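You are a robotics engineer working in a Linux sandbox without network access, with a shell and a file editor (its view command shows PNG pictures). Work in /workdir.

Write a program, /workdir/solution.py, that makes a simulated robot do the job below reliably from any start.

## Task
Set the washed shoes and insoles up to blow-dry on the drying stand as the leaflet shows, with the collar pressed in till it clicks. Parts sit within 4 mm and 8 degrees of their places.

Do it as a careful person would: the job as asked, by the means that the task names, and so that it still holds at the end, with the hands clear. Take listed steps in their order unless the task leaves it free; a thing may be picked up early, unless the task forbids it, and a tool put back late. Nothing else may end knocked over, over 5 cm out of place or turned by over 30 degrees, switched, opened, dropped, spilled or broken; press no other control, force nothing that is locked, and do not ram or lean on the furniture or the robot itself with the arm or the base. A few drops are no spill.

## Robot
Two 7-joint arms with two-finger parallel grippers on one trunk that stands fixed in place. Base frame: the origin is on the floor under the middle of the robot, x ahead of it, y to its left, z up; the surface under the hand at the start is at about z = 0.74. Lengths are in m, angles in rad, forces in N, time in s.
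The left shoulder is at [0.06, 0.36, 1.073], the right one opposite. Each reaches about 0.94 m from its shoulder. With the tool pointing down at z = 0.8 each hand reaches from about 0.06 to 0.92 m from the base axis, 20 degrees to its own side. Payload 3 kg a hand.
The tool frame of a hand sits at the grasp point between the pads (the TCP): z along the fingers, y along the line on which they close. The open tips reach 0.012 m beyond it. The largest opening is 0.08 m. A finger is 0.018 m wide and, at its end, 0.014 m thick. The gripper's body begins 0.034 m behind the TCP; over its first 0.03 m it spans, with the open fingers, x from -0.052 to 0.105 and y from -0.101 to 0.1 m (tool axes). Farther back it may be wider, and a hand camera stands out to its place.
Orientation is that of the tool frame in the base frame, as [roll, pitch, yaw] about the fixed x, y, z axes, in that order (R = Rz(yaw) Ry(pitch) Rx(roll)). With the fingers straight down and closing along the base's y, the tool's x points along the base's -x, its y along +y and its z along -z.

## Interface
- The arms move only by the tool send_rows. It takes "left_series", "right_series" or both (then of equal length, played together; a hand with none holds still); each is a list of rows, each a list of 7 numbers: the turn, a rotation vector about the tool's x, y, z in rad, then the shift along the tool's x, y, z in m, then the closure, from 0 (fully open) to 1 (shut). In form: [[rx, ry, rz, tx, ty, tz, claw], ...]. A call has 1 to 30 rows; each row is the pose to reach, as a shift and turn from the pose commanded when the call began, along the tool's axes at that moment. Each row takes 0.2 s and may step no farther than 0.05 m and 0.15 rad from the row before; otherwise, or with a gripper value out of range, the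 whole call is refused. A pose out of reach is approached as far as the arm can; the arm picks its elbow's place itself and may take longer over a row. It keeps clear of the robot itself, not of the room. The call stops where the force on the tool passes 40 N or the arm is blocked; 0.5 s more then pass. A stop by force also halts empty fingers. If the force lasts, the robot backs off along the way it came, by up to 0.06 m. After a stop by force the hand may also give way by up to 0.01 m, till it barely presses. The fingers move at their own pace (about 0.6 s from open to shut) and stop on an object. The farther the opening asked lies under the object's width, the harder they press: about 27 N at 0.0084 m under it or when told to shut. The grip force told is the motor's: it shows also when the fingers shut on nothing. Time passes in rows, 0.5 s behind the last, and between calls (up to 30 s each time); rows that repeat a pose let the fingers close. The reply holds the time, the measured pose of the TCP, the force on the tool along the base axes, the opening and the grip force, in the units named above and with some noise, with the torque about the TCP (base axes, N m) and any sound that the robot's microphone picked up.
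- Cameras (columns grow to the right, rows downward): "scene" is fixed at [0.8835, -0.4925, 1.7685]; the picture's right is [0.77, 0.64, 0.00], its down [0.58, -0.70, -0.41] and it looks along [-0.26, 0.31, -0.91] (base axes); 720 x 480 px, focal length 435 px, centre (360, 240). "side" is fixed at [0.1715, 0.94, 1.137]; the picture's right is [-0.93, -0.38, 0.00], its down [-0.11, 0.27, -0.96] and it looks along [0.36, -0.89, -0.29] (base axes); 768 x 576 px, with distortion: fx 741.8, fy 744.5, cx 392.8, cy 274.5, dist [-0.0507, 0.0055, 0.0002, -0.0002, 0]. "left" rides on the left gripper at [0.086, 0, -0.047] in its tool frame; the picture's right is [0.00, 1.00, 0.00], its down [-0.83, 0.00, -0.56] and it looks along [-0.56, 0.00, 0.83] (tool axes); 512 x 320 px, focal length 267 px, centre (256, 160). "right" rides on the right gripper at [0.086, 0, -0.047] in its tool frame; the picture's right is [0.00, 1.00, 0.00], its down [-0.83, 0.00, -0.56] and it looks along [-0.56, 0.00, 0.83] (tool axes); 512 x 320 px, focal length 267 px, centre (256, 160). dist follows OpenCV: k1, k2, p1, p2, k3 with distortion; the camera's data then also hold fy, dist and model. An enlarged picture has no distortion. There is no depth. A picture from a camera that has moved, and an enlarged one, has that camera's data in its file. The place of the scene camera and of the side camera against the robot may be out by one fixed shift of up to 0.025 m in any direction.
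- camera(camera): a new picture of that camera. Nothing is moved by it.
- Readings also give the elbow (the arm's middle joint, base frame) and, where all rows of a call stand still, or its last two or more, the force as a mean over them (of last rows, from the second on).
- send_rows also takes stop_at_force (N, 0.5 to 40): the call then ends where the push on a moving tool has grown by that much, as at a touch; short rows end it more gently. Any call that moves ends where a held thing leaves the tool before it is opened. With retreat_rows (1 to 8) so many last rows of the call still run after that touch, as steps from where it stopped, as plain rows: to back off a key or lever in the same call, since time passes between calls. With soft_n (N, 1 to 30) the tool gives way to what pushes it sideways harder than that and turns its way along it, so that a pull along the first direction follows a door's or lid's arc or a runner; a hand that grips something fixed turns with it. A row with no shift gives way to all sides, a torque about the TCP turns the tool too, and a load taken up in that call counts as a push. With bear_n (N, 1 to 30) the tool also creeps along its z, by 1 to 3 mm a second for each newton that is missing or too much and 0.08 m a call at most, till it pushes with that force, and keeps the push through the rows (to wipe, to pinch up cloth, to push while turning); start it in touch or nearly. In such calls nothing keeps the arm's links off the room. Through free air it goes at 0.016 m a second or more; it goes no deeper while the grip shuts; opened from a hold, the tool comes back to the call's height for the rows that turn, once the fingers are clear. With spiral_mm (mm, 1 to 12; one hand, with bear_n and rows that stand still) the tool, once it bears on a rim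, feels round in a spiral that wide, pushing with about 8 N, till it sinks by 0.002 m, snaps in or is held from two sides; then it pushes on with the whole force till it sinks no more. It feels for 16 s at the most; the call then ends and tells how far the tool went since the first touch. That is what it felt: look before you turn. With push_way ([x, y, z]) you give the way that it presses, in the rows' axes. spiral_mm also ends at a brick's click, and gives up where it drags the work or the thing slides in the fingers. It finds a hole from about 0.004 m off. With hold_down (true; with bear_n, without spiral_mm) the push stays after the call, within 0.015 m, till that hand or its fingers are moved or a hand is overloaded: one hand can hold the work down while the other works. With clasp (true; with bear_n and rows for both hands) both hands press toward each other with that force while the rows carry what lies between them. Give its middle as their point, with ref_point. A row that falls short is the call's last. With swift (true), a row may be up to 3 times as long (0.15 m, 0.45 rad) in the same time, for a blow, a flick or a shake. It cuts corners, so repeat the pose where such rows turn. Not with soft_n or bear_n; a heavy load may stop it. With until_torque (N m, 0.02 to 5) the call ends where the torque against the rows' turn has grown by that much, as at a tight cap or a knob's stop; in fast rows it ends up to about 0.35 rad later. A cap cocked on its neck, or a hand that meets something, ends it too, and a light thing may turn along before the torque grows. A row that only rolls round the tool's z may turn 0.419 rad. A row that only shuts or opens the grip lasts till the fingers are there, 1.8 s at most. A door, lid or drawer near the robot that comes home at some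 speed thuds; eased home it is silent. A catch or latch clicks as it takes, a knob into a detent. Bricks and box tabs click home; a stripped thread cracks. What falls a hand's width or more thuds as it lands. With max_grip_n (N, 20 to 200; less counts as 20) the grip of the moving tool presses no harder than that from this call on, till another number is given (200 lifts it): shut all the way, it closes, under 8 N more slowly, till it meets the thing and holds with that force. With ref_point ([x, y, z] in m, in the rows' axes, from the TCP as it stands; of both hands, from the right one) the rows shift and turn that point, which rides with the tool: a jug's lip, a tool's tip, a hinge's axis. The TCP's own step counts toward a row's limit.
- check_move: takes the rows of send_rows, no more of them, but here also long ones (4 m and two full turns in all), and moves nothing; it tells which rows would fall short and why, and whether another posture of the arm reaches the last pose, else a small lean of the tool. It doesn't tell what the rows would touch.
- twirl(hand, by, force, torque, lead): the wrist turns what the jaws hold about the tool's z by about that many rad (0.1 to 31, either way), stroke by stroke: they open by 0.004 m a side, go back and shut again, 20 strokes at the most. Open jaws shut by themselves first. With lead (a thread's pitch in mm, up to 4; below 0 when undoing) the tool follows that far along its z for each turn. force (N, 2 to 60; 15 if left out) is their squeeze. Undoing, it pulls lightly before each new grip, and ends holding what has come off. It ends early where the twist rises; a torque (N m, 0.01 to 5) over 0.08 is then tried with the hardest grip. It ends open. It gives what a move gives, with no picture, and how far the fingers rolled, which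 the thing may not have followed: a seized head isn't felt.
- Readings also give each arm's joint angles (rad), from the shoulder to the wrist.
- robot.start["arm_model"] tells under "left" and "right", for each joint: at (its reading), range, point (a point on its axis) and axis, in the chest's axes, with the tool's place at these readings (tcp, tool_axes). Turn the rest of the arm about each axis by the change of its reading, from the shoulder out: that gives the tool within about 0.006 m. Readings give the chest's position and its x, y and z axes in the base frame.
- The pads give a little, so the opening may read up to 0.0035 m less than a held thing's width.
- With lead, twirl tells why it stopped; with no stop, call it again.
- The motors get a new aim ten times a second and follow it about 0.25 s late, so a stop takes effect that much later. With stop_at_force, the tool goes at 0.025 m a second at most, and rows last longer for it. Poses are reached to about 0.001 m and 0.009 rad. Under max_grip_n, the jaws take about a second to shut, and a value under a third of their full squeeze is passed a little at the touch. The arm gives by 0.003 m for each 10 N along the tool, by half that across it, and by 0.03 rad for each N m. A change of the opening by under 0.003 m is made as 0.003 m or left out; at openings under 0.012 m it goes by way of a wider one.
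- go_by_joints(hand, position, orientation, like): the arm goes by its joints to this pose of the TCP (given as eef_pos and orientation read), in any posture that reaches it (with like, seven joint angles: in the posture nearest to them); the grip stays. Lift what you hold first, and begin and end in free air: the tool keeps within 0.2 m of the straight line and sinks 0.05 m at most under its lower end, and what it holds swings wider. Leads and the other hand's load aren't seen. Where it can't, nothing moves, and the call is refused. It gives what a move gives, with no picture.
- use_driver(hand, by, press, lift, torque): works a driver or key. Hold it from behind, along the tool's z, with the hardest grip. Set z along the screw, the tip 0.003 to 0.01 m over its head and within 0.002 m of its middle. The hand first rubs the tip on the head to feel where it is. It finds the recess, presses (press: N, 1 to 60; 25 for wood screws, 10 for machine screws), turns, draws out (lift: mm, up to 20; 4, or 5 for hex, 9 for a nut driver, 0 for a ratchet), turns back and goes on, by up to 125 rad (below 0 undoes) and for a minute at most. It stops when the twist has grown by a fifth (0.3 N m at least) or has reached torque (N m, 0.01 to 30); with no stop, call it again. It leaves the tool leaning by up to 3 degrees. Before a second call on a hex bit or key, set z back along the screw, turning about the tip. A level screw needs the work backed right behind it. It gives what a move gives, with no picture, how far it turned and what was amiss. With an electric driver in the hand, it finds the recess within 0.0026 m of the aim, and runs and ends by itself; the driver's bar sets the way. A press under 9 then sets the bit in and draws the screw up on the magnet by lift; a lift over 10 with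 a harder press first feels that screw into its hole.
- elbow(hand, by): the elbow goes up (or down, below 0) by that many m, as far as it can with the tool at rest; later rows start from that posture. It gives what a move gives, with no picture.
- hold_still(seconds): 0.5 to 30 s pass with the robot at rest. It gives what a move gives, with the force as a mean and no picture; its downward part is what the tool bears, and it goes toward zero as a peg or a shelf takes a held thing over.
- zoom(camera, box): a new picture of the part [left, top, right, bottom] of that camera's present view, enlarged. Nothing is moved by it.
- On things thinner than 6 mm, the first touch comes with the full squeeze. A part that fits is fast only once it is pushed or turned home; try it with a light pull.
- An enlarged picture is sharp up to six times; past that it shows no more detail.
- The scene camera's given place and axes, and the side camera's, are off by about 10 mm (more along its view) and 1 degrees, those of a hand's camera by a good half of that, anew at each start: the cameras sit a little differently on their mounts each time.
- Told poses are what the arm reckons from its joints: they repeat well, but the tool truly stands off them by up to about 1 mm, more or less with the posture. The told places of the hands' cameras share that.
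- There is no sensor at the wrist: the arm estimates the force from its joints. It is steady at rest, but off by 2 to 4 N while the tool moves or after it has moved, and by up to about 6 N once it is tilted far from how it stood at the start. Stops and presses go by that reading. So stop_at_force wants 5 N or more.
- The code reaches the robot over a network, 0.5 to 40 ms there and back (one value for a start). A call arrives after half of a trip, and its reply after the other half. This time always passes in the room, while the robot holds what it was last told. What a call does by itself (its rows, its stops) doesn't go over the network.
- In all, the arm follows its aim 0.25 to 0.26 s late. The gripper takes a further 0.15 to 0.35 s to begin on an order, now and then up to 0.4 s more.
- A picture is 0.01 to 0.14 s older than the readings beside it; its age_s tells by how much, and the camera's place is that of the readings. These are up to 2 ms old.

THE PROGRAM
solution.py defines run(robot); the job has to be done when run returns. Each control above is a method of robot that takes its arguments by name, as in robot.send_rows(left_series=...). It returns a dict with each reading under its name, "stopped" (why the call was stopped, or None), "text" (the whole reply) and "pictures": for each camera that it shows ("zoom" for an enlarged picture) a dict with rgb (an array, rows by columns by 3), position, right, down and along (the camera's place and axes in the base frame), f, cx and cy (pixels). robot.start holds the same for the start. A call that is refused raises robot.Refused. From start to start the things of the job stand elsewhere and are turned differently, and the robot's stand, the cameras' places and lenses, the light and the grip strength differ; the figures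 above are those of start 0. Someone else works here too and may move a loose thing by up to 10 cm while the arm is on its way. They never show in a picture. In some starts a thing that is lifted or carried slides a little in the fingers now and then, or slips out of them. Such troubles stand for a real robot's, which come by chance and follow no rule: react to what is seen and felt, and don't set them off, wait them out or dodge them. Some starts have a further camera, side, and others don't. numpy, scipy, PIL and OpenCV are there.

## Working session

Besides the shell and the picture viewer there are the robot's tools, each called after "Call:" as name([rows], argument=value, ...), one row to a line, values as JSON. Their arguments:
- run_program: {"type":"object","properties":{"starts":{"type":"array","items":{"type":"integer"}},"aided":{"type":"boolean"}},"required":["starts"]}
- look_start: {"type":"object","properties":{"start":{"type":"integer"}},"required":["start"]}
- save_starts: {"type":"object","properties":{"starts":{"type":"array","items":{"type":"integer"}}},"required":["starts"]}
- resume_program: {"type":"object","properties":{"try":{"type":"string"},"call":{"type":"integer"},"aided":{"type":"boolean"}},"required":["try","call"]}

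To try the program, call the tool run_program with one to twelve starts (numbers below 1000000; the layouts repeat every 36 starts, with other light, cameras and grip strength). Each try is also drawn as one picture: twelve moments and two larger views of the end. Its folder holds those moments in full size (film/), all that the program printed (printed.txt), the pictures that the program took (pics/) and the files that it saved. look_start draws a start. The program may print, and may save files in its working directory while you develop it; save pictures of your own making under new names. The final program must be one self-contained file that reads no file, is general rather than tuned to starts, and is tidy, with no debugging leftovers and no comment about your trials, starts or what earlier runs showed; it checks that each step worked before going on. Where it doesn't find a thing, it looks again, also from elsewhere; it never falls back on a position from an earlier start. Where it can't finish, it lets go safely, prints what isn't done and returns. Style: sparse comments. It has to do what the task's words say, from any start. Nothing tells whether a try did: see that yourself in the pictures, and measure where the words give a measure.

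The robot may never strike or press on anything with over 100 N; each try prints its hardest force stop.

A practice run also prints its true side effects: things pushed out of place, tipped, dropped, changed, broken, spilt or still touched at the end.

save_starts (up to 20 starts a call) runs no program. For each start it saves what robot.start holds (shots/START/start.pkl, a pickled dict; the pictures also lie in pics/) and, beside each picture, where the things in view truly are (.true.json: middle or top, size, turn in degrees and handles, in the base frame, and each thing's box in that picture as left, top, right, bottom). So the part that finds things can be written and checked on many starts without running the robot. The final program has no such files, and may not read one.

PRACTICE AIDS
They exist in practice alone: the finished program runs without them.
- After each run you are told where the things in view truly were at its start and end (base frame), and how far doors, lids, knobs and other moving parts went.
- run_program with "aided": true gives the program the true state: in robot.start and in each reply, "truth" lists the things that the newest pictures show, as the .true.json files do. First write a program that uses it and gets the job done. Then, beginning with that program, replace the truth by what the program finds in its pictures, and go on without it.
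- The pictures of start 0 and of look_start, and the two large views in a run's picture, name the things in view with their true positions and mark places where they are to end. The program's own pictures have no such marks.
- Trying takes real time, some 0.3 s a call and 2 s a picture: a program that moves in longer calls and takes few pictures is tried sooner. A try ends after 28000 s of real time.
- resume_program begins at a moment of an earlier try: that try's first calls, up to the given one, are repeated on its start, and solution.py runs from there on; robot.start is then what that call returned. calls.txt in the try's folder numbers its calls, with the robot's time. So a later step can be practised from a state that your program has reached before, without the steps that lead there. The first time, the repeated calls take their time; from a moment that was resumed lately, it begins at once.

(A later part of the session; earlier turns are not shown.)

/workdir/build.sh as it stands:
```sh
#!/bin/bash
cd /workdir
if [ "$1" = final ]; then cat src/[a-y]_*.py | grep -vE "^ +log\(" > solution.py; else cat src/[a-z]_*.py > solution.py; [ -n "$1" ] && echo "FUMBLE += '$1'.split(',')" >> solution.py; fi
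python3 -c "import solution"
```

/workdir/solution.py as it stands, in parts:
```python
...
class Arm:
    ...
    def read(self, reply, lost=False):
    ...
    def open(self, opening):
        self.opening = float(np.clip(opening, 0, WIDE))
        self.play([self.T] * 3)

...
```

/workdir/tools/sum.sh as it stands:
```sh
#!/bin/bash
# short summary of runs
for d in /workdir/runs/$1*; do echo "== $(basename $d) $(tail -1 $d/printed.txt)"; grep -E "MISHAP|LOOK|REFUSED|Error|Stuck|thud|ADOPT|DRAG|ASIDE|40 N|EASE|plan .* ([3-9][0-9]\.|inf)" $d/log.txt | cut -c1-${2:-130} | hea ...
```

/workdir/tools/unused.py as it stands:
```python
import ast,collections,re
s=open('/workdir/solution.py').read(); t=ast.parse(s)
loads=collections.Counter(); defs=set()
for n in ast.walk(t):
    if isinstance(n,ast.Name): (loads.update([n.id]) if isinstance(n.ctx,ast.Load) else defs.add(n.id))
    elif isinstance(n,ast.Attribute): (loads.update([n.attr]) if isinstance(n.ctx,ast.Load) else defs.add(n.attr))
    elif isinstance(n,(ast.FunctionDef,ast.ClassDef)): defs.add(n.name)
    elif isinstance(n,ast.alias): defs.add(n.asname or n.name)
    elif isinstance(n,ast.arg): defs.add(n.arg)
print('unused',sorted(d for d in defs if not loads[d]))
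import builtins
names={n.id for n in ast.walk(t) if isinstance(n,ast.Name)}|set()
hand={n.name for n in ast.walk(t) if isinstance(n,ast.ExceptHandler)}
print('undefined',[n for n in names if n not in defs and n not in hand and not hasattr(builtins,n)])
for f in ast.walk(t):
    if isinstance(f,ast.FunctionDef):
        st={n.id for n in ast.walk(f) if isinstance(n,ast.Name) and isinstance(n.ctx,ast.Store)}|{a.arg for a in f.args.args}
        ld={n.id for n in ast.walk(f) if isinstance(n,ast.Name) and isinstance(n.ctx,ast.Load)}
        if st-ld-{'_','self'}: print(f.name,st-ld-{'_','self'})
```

```bash
cd /workdir && ls && tools/sum.sh 087 160 12 | head -150
```

```text
bak
base.py
build.sh
exp1.py
pics
py
runs
shots
solution.py
src
start0
tmp
tools
== 087_start306 real 816 robot 931 calls 689 q3 0.83
[432 561s] plan dryer 46.9 3 Stop
== 087_start307 real 663 robot 844 calls 631 q3 0.73
[128 181s] plan insole 35.5 1 Stop
[142 203s] EASE 11.50117316375836 [-25.42   6.55  -0.  ]
[171 239s] plan insole 47.4 1 Stop
[426 557s] plan dryer 33.3 2 Stop
== 087_start308 real 748 robot 907 calls 675 q3 0.81
[78 118s] MISHAP the shoe is not where it was
== 087_start309 real 835 robot 1035 calls 787 q3 0.73
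[132 182s] MISHAP the shoe slipped out of the fingers
[217 298s] MISHAP the insole slipped out of the fingers
[574 754s] ADOPT
[577 756s] ADOPT
[584 765s] LOOK the right arm did not get there: out of reach
[591 771s] REFUSED go_by_joints it found no way there; nothing moved
[593 773s] REFUSED go_by_joints it found no way there; nothing moved
== 087_start310 real 790 robot 933 calls 695 q3 1.04
== 087_start311 real 850 robot 1083 calls 822 q3 0.93
[208 265s] MISHAP the insole slipped out of the fingers
[478 606s] MISHAP the cartridge slipped out of the fingers
== 087_start312 real 728 robot 894 calls 644 q3 1.44
[110 172s] MISHAP the shoe is not where it was
[183 279s] plan insole 37.2 1 Stop
[225 344s] plan insole 46.8 1 Stop
[258 385s] plan insole 45.8 1 Stop
== 087_start313 real 710 robot 863 calls 634 q3 0.85
[199 288s] LOOK the right arm did not get there: out of reach
[369 492s] MISHAP the cartridge is not where it was
== 087_start314 real 803 robot 950 calls 719 q3 0.56
[111 144s] MISHAP the shoe is not where it was
[158 216s] ADOPT
[498 620s] plan cartridge 39.5 2 Stop
[623 789s] plan dryer 47.0 1 Handover
== 087_start315 real 669 robot 844 calls 685 q3 0.71
== 087_start316 real 990 robot 1281 calls 977 q3 1.23
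[200 253s] MISHAP the insole has turned too far in the fingers
[200 253s] plan insole inf 0 []
[206 278s] MISHAP the insole had to be set down
[294 392s] plan insole 56.4 1 Handover
[321 427s] ADOPT
[507 646s] ADOPT
[513 651s] ADOPT
[549 696s] ADOPT
[558 711s] ADOPT
[560 717s] MISHAP the spout cannot be made out between the fingers
[566 724s] ADOPT
[569 728s] MISHAP the spout has turned too far in the fingers
== 087_start317 real 643 robot 758 calls 534 q3 0.58
[458 616s] plan dryer 42.1 1 Handover
```

```bash
cd /workdir && cp -r src bak/src21 && ./build.sh final && python3 tools/unused.py; awk 'length>120' solution.py | head; wc -l solution.py; grep -n -i -E "log\(|debug|FUMBLE|pickle|open\(|imwrite|truth|start [0-9]|trial" solution.py | head; python3 -c "import ast;ast.parse(open('solution.py').read())"; sed -n 1,200p solution.py
```

```text
unused ['_', 'run']
undefined []
2372 solution.py
468:    def open(self, opening):
877:    logs = np.log(np.vstack([view.rgb[::4, ::4].reshape(-1, 3) for view in views]) + 4.0)
884:        r, g, b = (np.log(cv2.GaussianBlur(view.rgb.astype(np.float32), (0, 0), 0.8) + 4)
937:        light = 2 * np.log(sample(view.smooth, rings).mean(2))
1030:                trials = np.repeat(poses[best, None] @ centre, 12, 1).reshape(-1, 4, 4)
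1031:                trials[:, :3, :3] = Rotation.from_rotvec(steps.reshape(-1, 6)[:, 3:]).as_matrix() @ trials[:, :3, :3]
1032:                trials[:, :3, 3] += steps.reshape(-1, 6)[:, :3]
1033:                trials = trials @ inv(centre)
1034:                trials[:, 2, 3] += self.sunk(kind, trials) if free else 0
1035:                results = self.agreement(kind, trials, 0.6, 6000 // keep + 80).reshape(-1, 12)
"""Sets the washed shoes and insoles up to blow-dry on the drying stand.

Lengths are in mm and heights count from the table top. Poses are 4 x 4 matrices.
"""
import contextlib
import copy
import functools
import itertools
import re

import cv2
import numpy as np
from scipy.interpolate import CubicSpline
from scipy.spatial import ConvexHull, cKDTree
from scipy.spatial.distance import cdist
from scipy.spatial.transform import Rotation

TABLE = np.array([0, 0, 740.0])
UP = np.array([0, 0, 1.0])
DOWN = np.diag([-1.0, 1, -1, 1])


class Mishap(Exception):
    """A step did not go as planned; it may name a thing whose place is in doubt."""

    def __init__(self, text, thing=None):
        super().__init__(text)
        self.thing = thing


class Slip(Mishap):
    """A thing has left the fingers."""


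class Jam(Mishap):
    """A held thing has run into something, which may have moved."""


class Stuck(Exception):
    """The job cannot go on."""


# ---------------------------------------------------------------- poses

def pose(rotation, position):
    T = np.eye(4)
    T[:3, :3], T[:3, 3] = rotation, position
    return T


def shift(x=0, y=0, z=0):
    return pose(np.eye(3), (x, y, z))


def turn(x=0, y=0, z=0):
    return pose(Rotation.from_euler('xyz', (x, y, z), degrees=True).as_matrix(), 0)


def twist(six):
    return pose(Rotation.from_rotvec(six[3:]).as_matrix(), six[:3])


def untwist(T):
    return np.r_[T[:3, 3], Rotation.from_matrix(T[:3, :3]).as_rotvec()]


inv = np.linalg.inv


def apply(T, points):
    return np.asarray(points) @ T[:3, :3].T + T[:3, 3]


def length(v):
    return np.sqrt(dot(v, v))


def dot(a, b):
    return np.einsum('...i,...i', a, b)


def unit(v):
    return v / (length(v)[..., None] + 1e-12)


def wrap(angle):
    return (angle + np.pi) % (2 * np.pi) - np.pi


def heading_of(T):
    return np.degrees(np.arctan2(T[1, 0], T[0, 0]))


def apart(A, B):
    """Distance (mm) and angle (degrees) between two poses."""
    six = untwist(inv(A) @ B)
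    return length(six[:3]), np.degrees(length(six[3:]))


def between(A, B, mm, degrees):
    """Poses from A (left out) straight to B, in steps no larger than those given."""
    six = untwist(inv(A) @ B)
    steps = max(1, int(np.ceil(max(np.divide(apart(A, B), (mm, degrees))))))
    return [A @ twist(six * (k + 1) / steps) for k in range(steps)]


# ---------------------------------------------------------------- shapes

class Mesh:
    """Quads lofted through rings of points; each quad has a colour letter."""

    def __init__(self, *lofts, crease=0.5):
        vertices, quads, colours, edges = [], [], [], []
        for rings, letters in lofts:
            rings = np.asarray(rings, float)
            m, n = rings.shape[:2]
            v = sum(map(len, vertices)) + np.arange(m * n).reshape(m, n)
            w = np.roll(v, -1, 1)
            q = sum(map(len, quads)) + np.arange((m - 1) * n).reshape(m - 1, n)
            beside = np.vstack([q[0], q, q[-1]])
            vertices.append(rings.reshape(-1, 3))
            quads.append(np.stack([v[:-1], w[:-1], w[1:], v[1:]], -1).reshape(-1, 4))
            colours.append(np.broadcast_to(np.array(list(letters))[:, None], q.shape).ravel())
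            edges.append(np.stack([v, w, beside[:-1], beside[1:]], -1).reshape(-1, 4))
            edges.append(np.stack([v[:-1], v[1:], np.roll(q, 1, 1), q], -1).reshape(-1, 4))
        self.vertices, quads, edges = np.vstack(vertices), np.vstack(quads), np.vstack(edges)
        self.colours = np.concatenate(colours)
        corners = self.vertices[quads]
        across = np.cross(corners[:, 2] - corners[:, 0], corners[:, 3] - corners[:, 1])
        self.middles, self.normals = corners.mean(1), unit(across)
        self.edges = edges[length(self.vertices[edges[:, 0]] - self.vertices[edges[:, 1]]) > 1e-3]
        a, b = self.edges[:, 2:].T
        self.sharp = (a == b) | (self.colours[a] != self.colours[b])
        self.sharp |= dot(self.normals[a], self.normals[b]) < crease
        triangles = np.vstack([corners[:, :3], corners[:, [0, 2, 3]]])
        areas = length(np.cross(triangles[:, 1] - triangles[:, 0], triangles[:, 2] - triangles[:, 0])) / 2
        self.triangles = triangles[areas > 1e-4]
        self.area = areas.sum()
        low, high = self.vertices.min(0), self.vertices.max(0)
        self.centre, self.radius = (low + high) / 2, length(high - low) / 2
        hull = ConvexHull(self.vertices)
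        self.hull, self.sides = self.vertices[hull.vertices], hull.equations[:, :3]
        a, b, c = self.vertices[hull.simplices.T]
        self.side_shares = length(np.cross(b - a, c - a)) / length(np.cross(b - a, c - a)).sum()

        random = np.random.default_rng(0)
        pick = random.choice(len(areas), int(self.area / 5), p=areas / self.area)
        self.spots = np.einsum('ni,nij->nj', random.dirichlet([1, 1, 1], len(pick)), triangles[pick])
        self.spot_quads = pick % len(quads)
        ends = self.vertices[self.edges[self.sharp, :2]]
        rims = [np.linspace(a, b, int(length(b - a) / 3) + 2) for a, b in ends]
        points = np.vstack([*rims, self.spots])
        self.cloud = points[np.unique(points // 3.5, axis=0, return_index=True)[1]]

    def lowest(self, poses):
        return (poses[..., 2, :3] @ self.hull.T).min(-1) + poses[..., 2, 3]

    def marks(self, cue):
        """Spots on the outside, with their normals and colour letters; the cue colour gets more than its share."""
        pick = np.arange(480)
        pick[::7] = np.resize(np.flatnonzero(self.colours[self.spot_quads] == cue)[::-1], len(pick[::7]))
        spots, quads = self.spots[pick], self.spot_quads[pick]
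        bare = [not self.hides(spot + 200 * normal, [spot - 1.1 * normal])[0]
                for spot, normal in zip(spots, self.normals[quads])]
        return spots[bare].astype(np.float32), self.normals[quads[bare]].astype(np.float32), self.colours[quads[bare]]

    def hides(self, eye, points):
        """Which of the points lie behind this mesh as seen from the eye."""
        P = self.triangles - eye
        A = np.cross(P[:, [1, 2, 0]], P[:, [2, 0, 1]])
        volume = dot(A[:, 0], P[:, 0])
        facing = volume < -1e-5
        A = (A[facing] / volume[facing, None, None]).astype(np.float32)
        rays = (points - eye).astype(np.float32)
        a, b, c = (A[:, k] @ rays.T for k in range(3))
        return ((np.minimum(np.minimum(a, b), c) > 0) & (a + b + c > 1 + 1.2 / length(rays))).any(0)


def lathe(profile, letters, x=0, y=0, sides=24):
    a = np.arange(sides) * 2 * np.pi / sides
    ring = np.c_[np.cos(a), np.sin(a), 0 * a] * 2 / (1 + np.cos(np.pi / sides))
    return [r * ring + (x, y, z) for r, z in profile], letters


def prism(outline, heights, letters):
    outline = np.asarray(outline, float)
    middle = 0 * outline + outline.mean(0)
    rings = [(middle, heights[0]), *[(outline, z) for z in heights], (middle, heights[-1])]
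    return [np.c_[ring, np.full(len(ring), z)] for ring, z in rings], letters


def block(x, y, half_x, half_y, heights, letters):
    return prism(np.array([[-1, -1], [1, -1], [1, 1], [-1, 1]]) * (half_x, half_y) + (x, y), heights, letters)


def moved(loft, T):
    return apply(T, loft[0]), loft[1]


def mirrored(half, count=32):
```

Call:
run_program(starts=[318,319,320,321,322,323,324,325,326,327,328,329])

```text
start 318: the program ran to its end; ended at 1347 s after 879 calls; force stops 0; side effects: none; picture: runs/088_start318/film.png
truly, at the start (base frame, m): drying stand middle [0.662, -0.09, 0.761], turned -93.0 degrees; washed green shoe middle [0.386, 0.124, 0.774], turned -154.0 degrees; washed insole middle [0.729, 0.241, 0.782], turned -85.0 degrees; pipe joiner middle [0.928, -0.293, 0.771], turned -167.0 degrees; air spout middle [0.505, -0.511, 0.768], turned 129.0 degrees; washed green shoe middle [0.637, 0.218, 0.774], turned -85.0 degrees; washed insole middle [0.769, 0.244, 0.782], turned -85.0 degrees; pipe joiner middle [0.442, -0.246, 0.771], turned -148.0 degrees; air spout middle [0.412, -0.145, 0.768], turned -1.0 degrees; scent cartridge middle [0.586, -0.357, 0.751], turned 10.0 degrees; travel hair dryer middle [0.717, -0.382, 0.817], turned -89.0 degrees; dryer collar middle [0.507, -0.344, 0.76], turned -177.0 degrees; wooden insole holder middle [0.751, 0.243, 0.76], turned -85.0 degrees; wooden dryer holder middle [0.717, -0.337, 0.758], turned -89.0 degrees
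truly, at the end (base frame, m): drying stand middle [0.662, -0.09, 0.761], turned -93.0 degrees; washed green shoe middle [0.709, -0.034, 0.786], turned -92.0 degrees; washed insole middle [0.561, -0.026, 0.784], turned -93.0 degrees; pipe joiner middle [0.615, -0.156, 0.789], turned 166.0 degrees; air spout middle [0.705, -0.121, 0.822], turned -93.0 degrees; washed green shoe middle [0.622, -0.028, 0.786], turned -92.0 degrees; washed insole middle [0.765, -0.035, 0.784], turned -93.0 degrees; pipe joiner middle [0.703, -0.16, 0.789], turned -156.0 degrees; air spout middle [0.617, -0.116, 0.822], turned -93.0 degrees; scent cartridge middle [0.655, -0.223, 0.769], turned 88.0 degrees; travel hair dryer middle [0.654, -0.267, 0.855], turned -92.0 degrees; dryer collar middle [0.656, -0.222, 0.794], turned -148.0 degrees; wooden dryer holder middle [0.706, -0.341, 0.758], turned -88.0 degrees
All parts are in place.

start 319: the program ran to its end; ended at 834 s after 630 calls; force stops 0; side effects: none; picture: runs/088_start319/film.png
truly, at the start (base frame, m): drying stand middle [0.651, 0.057, 0.761], turned -97.0 degrees; washed green shoe middle [0.383, 0.369, 0.774], turned 133.0 degrees; washed insole middle [0.722, 0.382, 0.782], turned -88.0 degrees; pipe joiner middle [0.515, -0.23, 0.771], turned -33.0 degrees; air spout middle [0.609, -0.25, 0.768], turned 85.0 degrees; washed green shoe middle [0.576, 0.351, 0.774], turned -94.0 degrees; washed insole middle [0.762, 0.383, 0.782], turned -88.0 degrees; pipe joiner middle [0.517, -0.447, 0.771], turned 68.0 degrees; air spout middle [0.411, -0.18, 0.768], turned -73.0 degrees; scent cartridge middle [0.389, -0.064, 0.751], turned -52.0 degrees; travel hair dryer middle [0.721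, -0.332, 0.761], turned 72.0 degrees; dryer collar middle [0.478, -0.327, 0.76], turned -155.0 degrees; wooden dryer holder middle [0.738, -0.19, 0.758], turned -90.0 degrees; wooden insole holder middle [0.743, 0.383, 0.76], turned -88.0 degrees
truly, at the end (base frame, m): drying stand middle [0.651, 0.058, 0.761], turned -97.0 degrees; washed green shoe middle [0.615, 0.121, 0.786], turned -97.0 degrees; washed insole middle [0.555, 0.129, 0.784], turned -97.0 degrees; pipe joiner middle [0.599, -0.004, 0.789], turned -9.0 degrees; air spout middle [0.604, 0.035, 0.822], turned -98.0 degrees; washed green shoe middle [0.702, 0.11, 0.786], turned -97.0 degrees; washed insole middle [0.757, 0.105, 0.784], turned -97.0 degrees; pipe joiner middle [0.686, -0.015, 0.789], turned 97.0 degrees; air spout middle [0.692, 0.024, 0.822], turned -98.0 degrees; scent cartridge middle [0.635, -0.073, 0.769], turned -97.0 degrees; travel hair dryer middle [0.629, -0.118, 0.855], turned -97.0 degrees; dryer collar middle [0.635, -0.074, 0.794], turned -129.0 degrees
All parts are in place.

start 320: the program ran to its end; ended at 753 s after 585 calls; force stops 0; side effects: none; picture: runs/088_start320/film.png
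truly, at the start (base frame, m): drying stand middle [0.619, 0.052, 0.761], turned -86.0 degrees; washed green shoe middle [0.446, 0.335, 0.774], turned -7.0 degrees; washed insole middle [0.718, 0.354, 0.782], turned -88.0 degrees; pipe joiner middle [0.412, 0.0, 0.771], turned 165.0 degrees; air spout middle [0.635, -0.203, 0.768], turned -78.0 degrees; washed green shoe middle [0.631, 0.405, 0.774], turned -106.0 degrees; washed insole middle [0.758, 0.355, 0.782], turned -88.0 degrees; pipe joiner middle [0.517, -0.18, 0.771], turned 51.0 degrees; air spout middle [0.36, -0.282, 0.768], turned 29.0 degrees; scent cartridge middle [0.487, -0.292, 0.751], turned -52.0 degrees; travel hair dryer middle [0.826, -0.262, 0.762], turned -134.0 degrees; dryer collar middle [0.573, -0.312, 0.76], turned -133.0 degrees; wooden dryer holder middle [0.738, -0.19, 0.758], turned -90.0 degrees; wooden insole holder middle [0.739, 0.355, 0.76], turned -88.0 degrees
truly, at the end (base frame, m): drying stand middle [0.62, 0.052, 0.761], turned -86.0 degrees; washed green shoe middle [0.66, 0.114, 0.786], turned -86.0 degrees; washed insole middle [0.719, 0.119, 0.784], turned -86.0 degrees; pipe joiner middle [0.668, -0.012, 0.789], turned 151.0 degrees; air spout middle [0.666, 0.028, 0.822], turned -87.0 degrees; washed green shoe middle [0.572, 0.109, 0.786], turned -86.0 degrees; washed insole middle [0.512, 0.105, 0.784], turned -86.0 degrees; pipe joiner middle [0.58, -0.018, 0.789], turned 66.0 degrees; air spout middle [0.579, 0.021, 0.822], turned -88.0 degrees; scent cartridge middle [0.628, -0.08, 0.769], turned -86.0 degrees; travel hair dryer middle [0.631, -0.124, 0.855], turned -86.0 degrees; dryer collar middle [0.628, -0.079, 0.794], turned -102.0 degrees
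All parts are in place.

start 321: the program ran to its end; ended at 940 s after 700 calls; force stops 0; side effects: none; picture: runs/088_start321/film.png
truly, at the start (base frame, m): drying stand middle [0.634, 0.011, 0.761], turned -97.0 degrees; washed green shoe middle [0.337, 0.288, 0.774], turned 60.0 degrees; washed insole middle [0.687, 0.315, 0.782], turned -88.0 degrees; pipe joiner middle [0.602, -0.353, 0.771], turned -27.0 degrees; air spout middle [0.579, -0.254, 0.768], turned 127.0 degrees; washed green shoe middle [0.552, 0.332, 0.774], turned 72.0 degrees; washed insole middle [0.727, 0.316, 0.782], turned -88.0 degrees; pipe joiner middle [0.439, -0.216, 0.771], turned -176.0 degrees; air spout middle [0.615, -0.447, 0.768], turned -93.0 degrees; scent cartridge middle [0.399, -0.141, 0.751], turned 59.0 degrees; travel hair dryer middle [0.792, -0.409, 0.761], turned 67.0 degrees; dryer collar middle [0.491, -0.424, 0.76], turned -63.0 degrees; wooden insole holder middle [0.709, 0.315, 0.76], turned -88.0 degrees; wooden dryer holder middle [0.738, -0.24, 0.758], turned -90.0 degrees; leaflet middle [0.909, 0.053, 0.873], turned -95.0 degrees
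truly, at the end (base frame, m): drying stand middle [0.634, 0.011, 0.761], turned -97.0 degrees; washed green shoe middle [0.599, 0.077, 0.786], turned -97.0 degrees; washed insole middle [0.538, 0.082, 0.784], turned -97.0 degrees; pipe joiner middle [0.583, -0.05, 0.789], turned -13.0 degrees; air spout middle [0.589, -0.012, 0.822], turned -98.0 degrees; washed green shoe middle [0.685, 0.066, 0.786], turned -97.0 degrees; washed insole middle [0.741, 0.059, 0.784], turned -97.0 degrees; pipe joiner middle [0.67, -0.061, 0.789], turned -176.0 degrees; air spout middle [0.675, -0.021, 0.822], turned -96.0 degrees; scent cartridge middle [0.619, -0.119, 0.769], turned 83.0 degrees; travel hair dryer middle [0.613, -0.164, 0.855], turned -97.0 degrees; dryer collar middle [0.619, -0.12, 0.794], turned -33.0 degrees
All parts are in place.

start 322: the program ran to its end; ended at 1512 s after 1121 calls; force stops 0; side effects: none; picture: runs/088_start322/film.png
truly, at the start (base frame, m): drying stand middle [0.721, 0.106, 0.761], turned -93.0 degrees; washed green shoe middle [0.474, 0.34, 0.774], turned 50.0 degrees; washed insole middle [0.899, 0.422, 0.782], turned -87.0 degrees; pipe joiner middle [0.458, -0.098, 0.771], turned 98.0 degrees; air spout middle [0.648, -0.162, 0.768], turned -112.0 degrees; washed green shoe middle [0.749, 0.428, 0.774], turned -61.0 degrees; washed insole middle [0.939, 0.424, 0.782], turned -87.0 degrees; pipe joiner middle [0.557, -0.064, 0.771], turned -135.0 degrees; air spout middle [0.741, -0.169, 0.768], turned -117.0 degrees; scent cartridge middle [0.436, -0.23, 0.751], turned 1.0 degrees; travel hair dryer middle [0.845, -0.235, 0.817], turned -95.0 degrees; dryer collar middle [0.72, -0.279,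 0.76], turned 90.0 degrees; wooden dryer holder middle [0.848, -0.19, 0.758], turned -95.0 degrees
truly, at the end (base frame, m): drying stand middle [0.721, 0.106, 0.761], turned -93.0 degrees; washed green shoe middle [0.681, 0.168, 0.786], turned -92.0 degrees; washed insole middle [0.824, 0.162, 0.784], turned -93.0 degrees; pipe joiner middle [0.762, 0.037, 0.789], turned 121.0 degrees; air spout middle [0.764, 0.076, 0.822], turned -93.0 degrees; washed green shoe middle [0.768, 0.163, 0.786], turned -93.0 degrees; washed insole middle [0.621, 0.172, 0.784], turned -93.0 degrees; pipe joiner middle [0.674, 0.041, 0.789], turned -130.0 degrees; air spout middle [0.675, 0.08, 0.822], turned -92.0 degrees; scent cartridge middle [0.716, -0.024, 0.769], turned 99.0 degrees; travel hair dryer middle [0.713, -0.07, 0.855], turned -92.0 degrees; dryer collar middle [0.715, -0.026, 0.794], turned 12.0 degrees
All parts are in place.

start 323: the program ran to its end; ended at 1896 s after 1010 calls; force stops 0; side effects: none; picture: runs/088_start323/film.png
truly, at the start (base frame, m): drying stand middle [0.717, -0.037, 0.761], turned -90.0 degrees; washed green shoe middle [0.45, 0.243, 0.774], turned 116.0 degrees; washed insole middle [0.776, 0.276, 0.782], turned -86.0 degrees; pipe joiner middle [0.467, 0.009, 0.771], turned -171.0 degrees; air spout middle [0.633, -0.296, 0.768], turned 127.0 degrees; washed green shoe middle [0.652, 0.301, 0.774], turned -82.0 degrees; washed insole middle [0.816, 0.279, 0.782], turned -86.0 degrees; pipe joiner middle [0.508, -0.243, 0.771], turned 110.0 degrees; air spout middle [0.416, -0.254, 0.768], turned 86.0 degrees; scent cartridge middle [0.519, -0.501, 0.751], turned 180.0 degrees; travel hair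 dryer middle [0.809, -0.435, 0.761], turned 93.0 degrees; dryer collar middle [0.621, -0.475, 0.76], turned -163.0 degrees; wooden dryer holder middle [0.788, -0.29, 0.758], turned -90.0 degrees; wooden insole holder middle [0.798, 0.278, 0.76], turned -86.0 degrees
truly, at the end (base frame, m): drying stand middle [0.717, -0.037, 0.761], turned -90.0 degrees; washed green shoe middle [0.669, 0.014, 0.786], turned -96.0 degrees; washed insole middle [0.613, 0.02, 0.784], turned -90.0 degrees; pipe joiner middle [0.762, -0.104, 0.789], turned 169.0 degrees; air spout middle [0.759, -0.065, 0.822], turned -86.0 degrees; washed green shoe middle [0.761, 0.023, 0.786], turned -90.0 degrees; washed insole middle [0.817, 0.022, 0.784], turned -90.0 degrees; pipe joiner middle [0.674, -0.104, 0.789], turned 126.0 degrees; air spout middle [0.674, -0.065, 0.822], turned -89.0 degrees; scent cartridge middle [0.519, -0.501, 0.751], turned 180.0 degrees; travel hair dryer middle [0.809, -0.435, 0.761], turned 93.0 degrees; dryer collar middle [0.621, -0.475, 0.76], turned -163.0 degrees
Cannot go on: there is no way to bring the shoe to its place
Not in place: shoe, cartridge, collar, dryer

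start 324: the program ran to its end; ended at 1304 s after 829 calls; force stops 0; side effects: none; picture: runs/088_start324/film.png
truly, at the start (base frame, m): drying stand middle [0.454, 0.006, 0.761], turned 167.0 degrees; washed green shoe middle [0.485, 0.389, 0.774], turned 102.0 degrees; washed insole middle [0.673, 0.359, 0.782], turned -83.0 degrees; pipe joiner middle [0.561, -0.199, 0.771], turned 19.0 degrees; air spout middle [0.573, -0.433, 0.768], turned -80.0 degrees; washed green shoe middle [0.514, 0.221, 0.774], turned 5.0 degrees; washed insole middle [0.712, 0.363, 0.782], turned -83.0 degrees; pipe joiner middle [0.362, -0.224, 0.771], turned -17.0 degrees; air spout middle [0.717, -0.106, 0.768], turned -76.0 degrees; scent cartridge middle [0.513, -0.264, 0.751], turned -13.0 degrees; travel hair dryer middle [0.813, -0.38, 0.761], turned 40.0 degrees; dryer collar middle [0.733, -0.447, 0.76], turned 90.0 degrees; wooden insole holder middle [0.694, 0.361, 0.76], turned -83.0 degrees; wooden dryer holder middle [0.738, -0.24, 0.758], turned -90.0 degrees; leaflet middle [0.894, 0.036, 0.873], turned -88.0 degrees
truly, at the end (base frame, m): drying stand middle [0.454, 0.006, 0.761], turned 167.0 degrees; washed green shoe middle [0.503, -0.049, 0.786], turned 167.0 degrees; washed insole middle [0.492, -0.109, 0.784], turned 167.0 degrees; pipe joiner middle [0.398, 0.064, 0.789], turned 43.0 degrees; air spout middle [0.417, -0.031, 0.822], turned 166.0 degrees; washed green shoe middle [0.524, 0.036, 0.786], turned 167.0 degrees; washed insole middle [0.535, 0.094, 0.784], turned 167.0 degrees; pipe joiner middle [0.379, -0.021, 0.789], turned 89.0 degrees; air spout middle [0.437, 0.056, 0.822], turned 169.0 degrees;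 scent cartridge middle [0.327, 0.036, 0.769], turned 168.0 degrees; travel hair dryer middle [0.282, 0.046, 0.855], turned 167.0 degrees; dryer collar middle [0.326, 0.036, 0.794], turned 134.0 degrees
All parts are in place.

start 325: the program ran to its end; ended at 873 s after 638 calls; force stops 0; side effects: none; picture: runs/088_start325/film.png
truly, at the start (base frame, m): drying stand middle [0.676, -0.043, 0.761], turned -94.0 degrees; washed green shoe middle [0.442, 0.276, 0.774], turned 86.0 degrees; washed insole middle [0.764, 0.294, 0.782], turned -93.0 degrees; pipe joiner middle [0.627, -0.291, 0.771], turned 7.0 degrees; air spout middle [0.588, -0.534, 0.768], turned -28.0 degrees; washed green shoe middle [0.639, 0.277, 0.774], turned -63.0 degrees; washed insole middle [0.804, 0.292, 0.782], turned -93.0 degrees; pipe joiner middle [0.45, -0.309, 0.771], turned 118.0 degrees; air spout middle [0.467, -0.064, 0.768], turned 178.0 degrees; scent cartridge middle [0.538, -0.296, 0.751], turned 53.0 degrees; travel hair dryer middle [0.765, -0.454, 0.761], turned 96.0 degrees; dryer collar middle [0.591, -0.429, 0.76], turned -85.0 degrees; wooden dryer holder middle [0.738, -0.29, 0.758], turned -90.0 degrees; wooden insole holder middle [0.785, 0.293, 0.76], turned -93.0 degrees
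truly, at the end (base frame, m): drying stand middle [0.676, -0.043, 0.761], turned -94.0 degrees; washed green shoe middle [0.637, 0.02, 0.786], turned -94.0 degrees; washed insole middle [0.577, 0.022, 0.784], turned -93.0 degrees; pipe joiner middle [0.716, -0.113, 0.789], turned 30.0 degrees; air spout middle [0.631, -0.068, 0.822], turned -94.0 degrees; washed green shoe middle [0.724, 0.013, 0.786], turned -94.0 degrees; washed insole middle [0.78, 0.011, 0.784], turned -94.0 degrees; pipe joiner middle [0.629, -0.108, 0.789], turned 143.0 degrees; air spout middle [0.72, -0.074, 0.822], turned -95.0 degrees; scent cartridge middle [0.669, -0.176, 0.769], turned 86.0 degrees; travel hair dryer middle [0.666, -0.22, 0.855], turned -93.0 degrees; dryer collar middle [0.668, -0.175, 0.794], turned -56.0 degrees
All parts are in place.

start 326: the program ran to its end; ended at 1172 s after 745 calls; force stops 0; side effects: none; picture: runs/088_start326/film.png
truly, at the start (base frame, m): drying stand middle [0.727, -0.035, 0.761], turned -91.0 degrees; washed green shoe middle [0.507, 0.276, 0.774], turned -135.0 degrees; washed insole middle [0.816, 0.253, 0.782], turned -89.0 degrees; pipe joiner middle [0.454, -0.32, 0.771], turned -40.0 degrees; air spout middle [0.638, -0.35, 0.768], turned 144.0 degrees; washed green shoe middle [0.697, 0.286, 0.774], turned -69.0 degrees; washed insole middle [0.856, 0.254, 0.782], turned -89.0 degrees; pipe joiner middle [0.542, 0.038, 0.771], turned 123.0 degrees; air spout middle [0.887, -0.465, 0.768], turned 172.0 degrees; scent cartridge middle [0.638, -0.456, 0.751], turned -72.0 degrees; travel hair dryer middle [0.847, -0.333, 0.817], turned -82.0 degrees; dryer collar middle [0.516, -0.164,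 0.76], turned -56.0 degrees
truly, at the end (base frame, m): drying stand middle [0.727, -0.035, 0.761], turned -91.0 degrees; washed green shoe middle [0.686, 0.025, 0.786], turned -90.0 degrees; washed insole middle [0.828, 0.024, 0.784], turned -91.0 degrees; pipe joiner middle [0.771, -0.102, 0.789], turned -34.0 degrees; air spout middle [0.772, -0.063, 0.822], turned -91.0 degrees; washed green shoe middle [0.772, 0.024, 0.786], turned -89.0 degrees; washed insole middle [0.624, 0.026, 0.784], turned -91.0 degrees; pipe joiner middle [0.683, -0.102, 0.789], turned 114.0 degrees; air spout middle [0.683, -0.062, 0.822], turned -90.0 degrees; scent cartridge middle [0.725, -0.167, 0.769], turned -91.0 degrees; travel hair dryer middle [0.725, -0.211, 0.855], turned -91.0 degrees; dryer collar middle [0.726, -0.167, 0.794], turned -57.0 degrees
All parts are in place.

start 327: the program ran to its end; ended at 814 s after 632 calls; force stops 0; side effects: none; picture: runs/088_start327/film.png
truly, at the start (base frame, m): drying stand middle [0.628, 0.055, 0.761], turned -89.0 degrees; washed green shoe middle [0.454, 0.346, 0.774], turned -42.0 degrees; washed insole middle [0.716, 0.365, 0.782], turned -90.0 degrees; pipe joiner middle [0.576, -0.216, 0.771], turned -150.0 degrees; air spout middle [0.387, -0.192, 0.768], turned 3.0 degrees; washed green shoe middle [0.624, 0.352, 0.774], turned -85.0 degrees; washed insole middle [0.756, 0.365, 0.782], turned -90.0 degrees; pipe joiner middle [0.499, -0.254, 0.771], turned 63.0 degrees; air spout middle [0.664, -0.268, 0.768], turned 93.0 degrees; scent cartridge middle [0.364, -0.265, 0.751], turned -36.0 degrees; travel hair dryer middle [0.762, -0.275, 0.817], turned -116.0 degrees; dryer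 collar middle [0.427, 0.084, 0.76], turned 47.0 degrees; wooden dryer holder middle [0.782, -0.235, 0.758], turned -116.0 degrees; wooden insole holder middle [0.738, 0.365, 0.76], turned -90.0 degrees
truly, at the end (base frame, m): drying stand middle [0.628, 0.055, 0.761], turned -89.0 degrees; washed green shoe middle [0.67, 0.115, 0.786], turned -88.0 degrees; washed insole middle [0.523, 0.113, 0.784], turned -89.0 degrees; pipe joiner middle [0.586, -0.014, 0.789], turned -140.0 degrees; air spout middle [0.673, 0.028, 0.822], turned -88.0 degrees; washed green shoe middle [0.584, 0.114, 0.786], turned -89.0 degrees; washed insole middle [0.731, 0.118, 0.784], turned -89.0 degrees; pipe joiner middle [0.674, -0.011, 0.789], turned 80.0 degrees; air spout middle [0.586, 0.026, 0.822], turned -90.0 degrees; scent cartridge middle [0.63, -0.076, 0.769], turned -89.0 degrees; travel hair dryer middle [0.633, -0.122, 0.855], turned -88.0 degrees; dryer collar middle [0.631, -0.077, 0.794], turned 83.0 degrees
All parts are in place.

start 328: the program ran to its end; ended at 948 s after 664 calls; force stops 0; side effects: none; picture: runs/088_start328/film.png
truly, at the start (base frame, m): drying stand middle [0.749, -0.039, 0.761], turned -81.0 degrees; washed green shoe middle [0.601, 0.28, 0.774], turned 116.0 degrees; washed insole middle [0.822, 0.296, 0.782], turned -91.0 degrees; pipe joiner middle [0.551, -0.071, 0.771], turned -138.0 degrees; air spout middle [0.654, -0.336, 0.768], turned -71.0 degrees; washed green shoe middle [0.75, 0.288, 0.774], turned -84.0 degrees; washed insole middle [0.862, 0.295, 0.782], turned -91.0 degrees; pipe joiner middle [0.55, -0.387, 0.771], turned 38.0 degrees; air spout middle [0.736, -0.327, 0.768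], turned -112.0 degrees; scent cartridge middle [0.436, -0.193, 0.751], turned 66.0 degrees; travel hair dryer middle [0.903, -0.373, 0.761], turned 73.0 degrees; dryer collar middle [0.755, -0.499, 0.76], turned -135.0 degrees; wooden insole holder middle [0.843, 0.296, 0.76], turned -91.0 degrees; wooden dryer holder middle [0.838, -0.29, 0.758], turned -90.0 degrees
truly, at the end (base frame, m): drying stand middle [0.749, -0.039, 0.761], turned -81.0 degrees; washed green shoe middle [0.697, 0.012, 0.786], turned -81.0 degrees; washed insole middle [0.839, 0.035, 0.784], turned -81.0 degrees; pipe joiner middle [0.804, -0.099, 0.789], turned -160.0 degrees; air spout middle [0.798, -0.059, 0.822], turned -82.0 degrees; washed green shoe middle [0.782, 0.028, 0.786], turned -83.0 degrees; washed insole middle [0.637, 0.005, 0.784], turned -81.0 degrees; pipe joiner middle [0.717, -0.112, 0.789], turned 65.0 degrees; air spout middle [0.711, -0.073, 0.822], turned -81.0 degrees; scent cartridge middle [0.771, -0.169, 0.769], turned 99.0 degrees; travel hair dryer middle [0.778, -0.213, 0.855], turned -80.0 degrees; dryer collar middle [0.77, -0.17, 0.794], turned -86.0 degrees
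All parts are in place.

start 329: the program ran to its end; ended at 953 s after 734 calls; force stops 0; side effects: none; picture: runs/088_start329/film.png
truly, at the start (base frame, m): drying stand middle [0.733, 0.126, 0.761], turned -89.0 degrees; washed green shoe middle [0.466, 0.356, 0.774], turned 3.0 degrees; washed insole middle [0.827, 0.415, 0.782], turned -88.0 degrees; pipe joiner middle [0.643, -0.151, 0.771], turned 50.0 degrees; air spout middle [0.783, -0.276, 0.768], turned 114.0 degrees; washed green shoe middle [0.718, 0.459, 0.774], turned -95.0 degrees; washed insole middle [0.867, 0.416, 0.782], turned -88.0 degrees; pipe joiner middle [0.648, -0.268, 0.771], turned -163.0 degrees; air spout middle [0.749, -0.113, 0.768], turned -89.0 degrees; scent cartridge middle [0.572, -0.117, 0.751], turned -109.0 degrees; travel hair dryer middle [0.975, -0.281, 0.762], turned -34.0 degrees; dryer collar middle [0.566, -0.322, 0.76], turned -137.0 degrees; wooden dryer holder middle [0.838, -0.14, 0.758], turned -90.0 degrees
truly, at the end (base frame, m): drying stand middle [0.733, 0.126, 0.761], turned -89.0 degrees; washed green shoe middle [0.776, 0.186, 0.786], turned -89.0 degrees; washed insole middle [0.834, 0.187, 0.784], turned -89.0 degrees; pipe joiner middle [0.779, 0.059, 0.789], turned 57.0 degrees; air spout middle [0.691, 0.097, 0.822], turned -90.0 degrees; washed green shoe middle [0.689, 0.184, 0.786], turned -89.0 degrees; washed insole middle [0.629, 0.184, 0.784], turned -89.0 degrees; pipe joiner middle [0.691, 0.058, 0.789], turned -145.0 degrees; air spout middle [0.777, 0.099, 0.822], turned -88.0 degrees; scent cartridge middle [0.736, -0.006, 0.769], turned -89.0 degrees; travel hair dryer middle [0.735, -0.051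, 0.855], turned -92.0 degrees; dryer collar middle [0.735, -0.006, 0.794], turned -107.0 degrees
All parts are in place.
```

View /workdir/runs/088_start323/film.png

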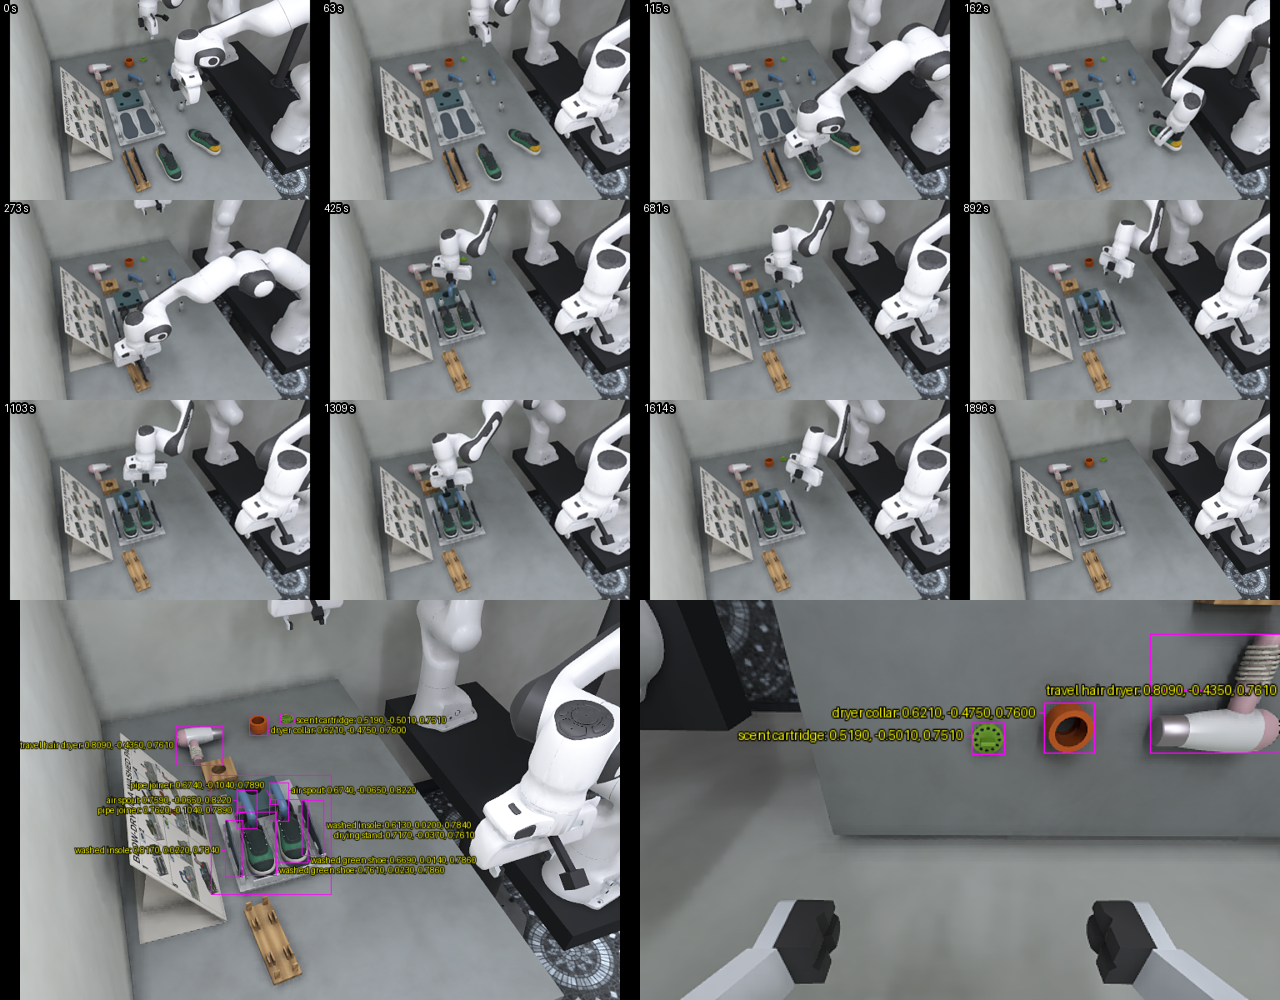

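```bash
cd /workdir && cp solution.py bak/final_src21.py && ls runs/088_start323 runs/088_start323/film; ls runs/088_start323/pics | wc -l; cat runs/088_start323/printed.txt; head -c 1500 runs/088_start323/calls.txt; wc -l src/*.py
```

```text
runs/088_start323:
calls.txt
film
film.png
pics
printed.txt
solution.py

runs/088_start323/film:
00_0s.png
01_63s.png
02_115s.png
03_162s.png
04_273s.png
05_425s.png
06_681s.png
07_892s.png
08_1103s.png
09_1309s.png
10_1614s.png
11_1896s.png
536
Cannot go on: there is no way to bring the shoe to its place
Not in place: shoe, cartridge, collar, dryer
1 1.2 s send_rows
2 2.3 s send_rows
3 3.5 s send_rows
4 4.6 s send_rows
5 5.8 s send_rows
6 6.7 s go_by_joints
7 7.4 s send_rows
8 10.1 s send_rows
9 11.2 s send_rows
10 11.2 s camera
11 13.9 s send_rows
12 15.2 s send_rows
13 15.2 s camera
14 18.0 s send_rows
15 18.0 s camera
16 20.6 s send_rows
17 22.0 s go_by_joints
18 23.1 s send_rows
19 23.2 s camera
20 26.1 s send_rows
21 28.7 s send_rows
22 31.3 s send_rows
23 32.6 s send_rows
24 32.7 s camera
25 35.1 s send_rows
26 36.6 s send_rows
27 36.6 s camera
28 38.1 s go_by_joints
29 40.4 s send_rows
30 41.1 s send_rows
31 41.2 s camera
32 43.6 s send_rows
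33 45.1 s send_rows
34 45.1 s camera
35 62.7 s send_rows
36 65.3 s send_rows
37 66.7 s go_by_joints
38 67.4 s send_rows
39 67.5 s camera
40 70.2 s send_rows
41 71.3 s send_rows
42 71.3 s camera
43 74.0 s send_rows
44 76.1 s send_rows
45 77.6 s go_by_joints
46 77.6 s camera
47 80.4 s send_rows
48 82.9 s send_rows
49 85.5 s send_rows
50 88.1 s send_rows
51 90.2 s send_rows
52 90.2 s camera
53 92.9 s send_rows
54 94.8 s send_rows
55 96.3 s go_by_joints
56 96.3 s camera
57 99.0 s send_rows
58 100.1 s send_rows
59 100.2 s camera
60 108.7 s send_rows
61 111.2 s send_rows
62 112.0 s send_rows
63 112.0 s camera
64 113.0 s send_rows
65 113.0 s camera
66 113.8 s send_rows
67 114.7 s send_rows
68 115.7 s send_rows
69 116.6 s send_rows
70 119.5 s send_rows
71 121.6 s send_rows
72 121.6 s camera
73 123.2 s send_rows
74 125.9 s send_rows
75 127.1 s send_rows
76 127.1 s camera
77 127.2 s ca   302 src/a_geometry.py
   213 src/b_arm.py
   174 src/c_vision.py
   171 src/d_things.py
   234 src/e_find.py
   339 src/f_plan.py
   963 src/g_job.py
   178 src/z_dev.py
  2574 total
```

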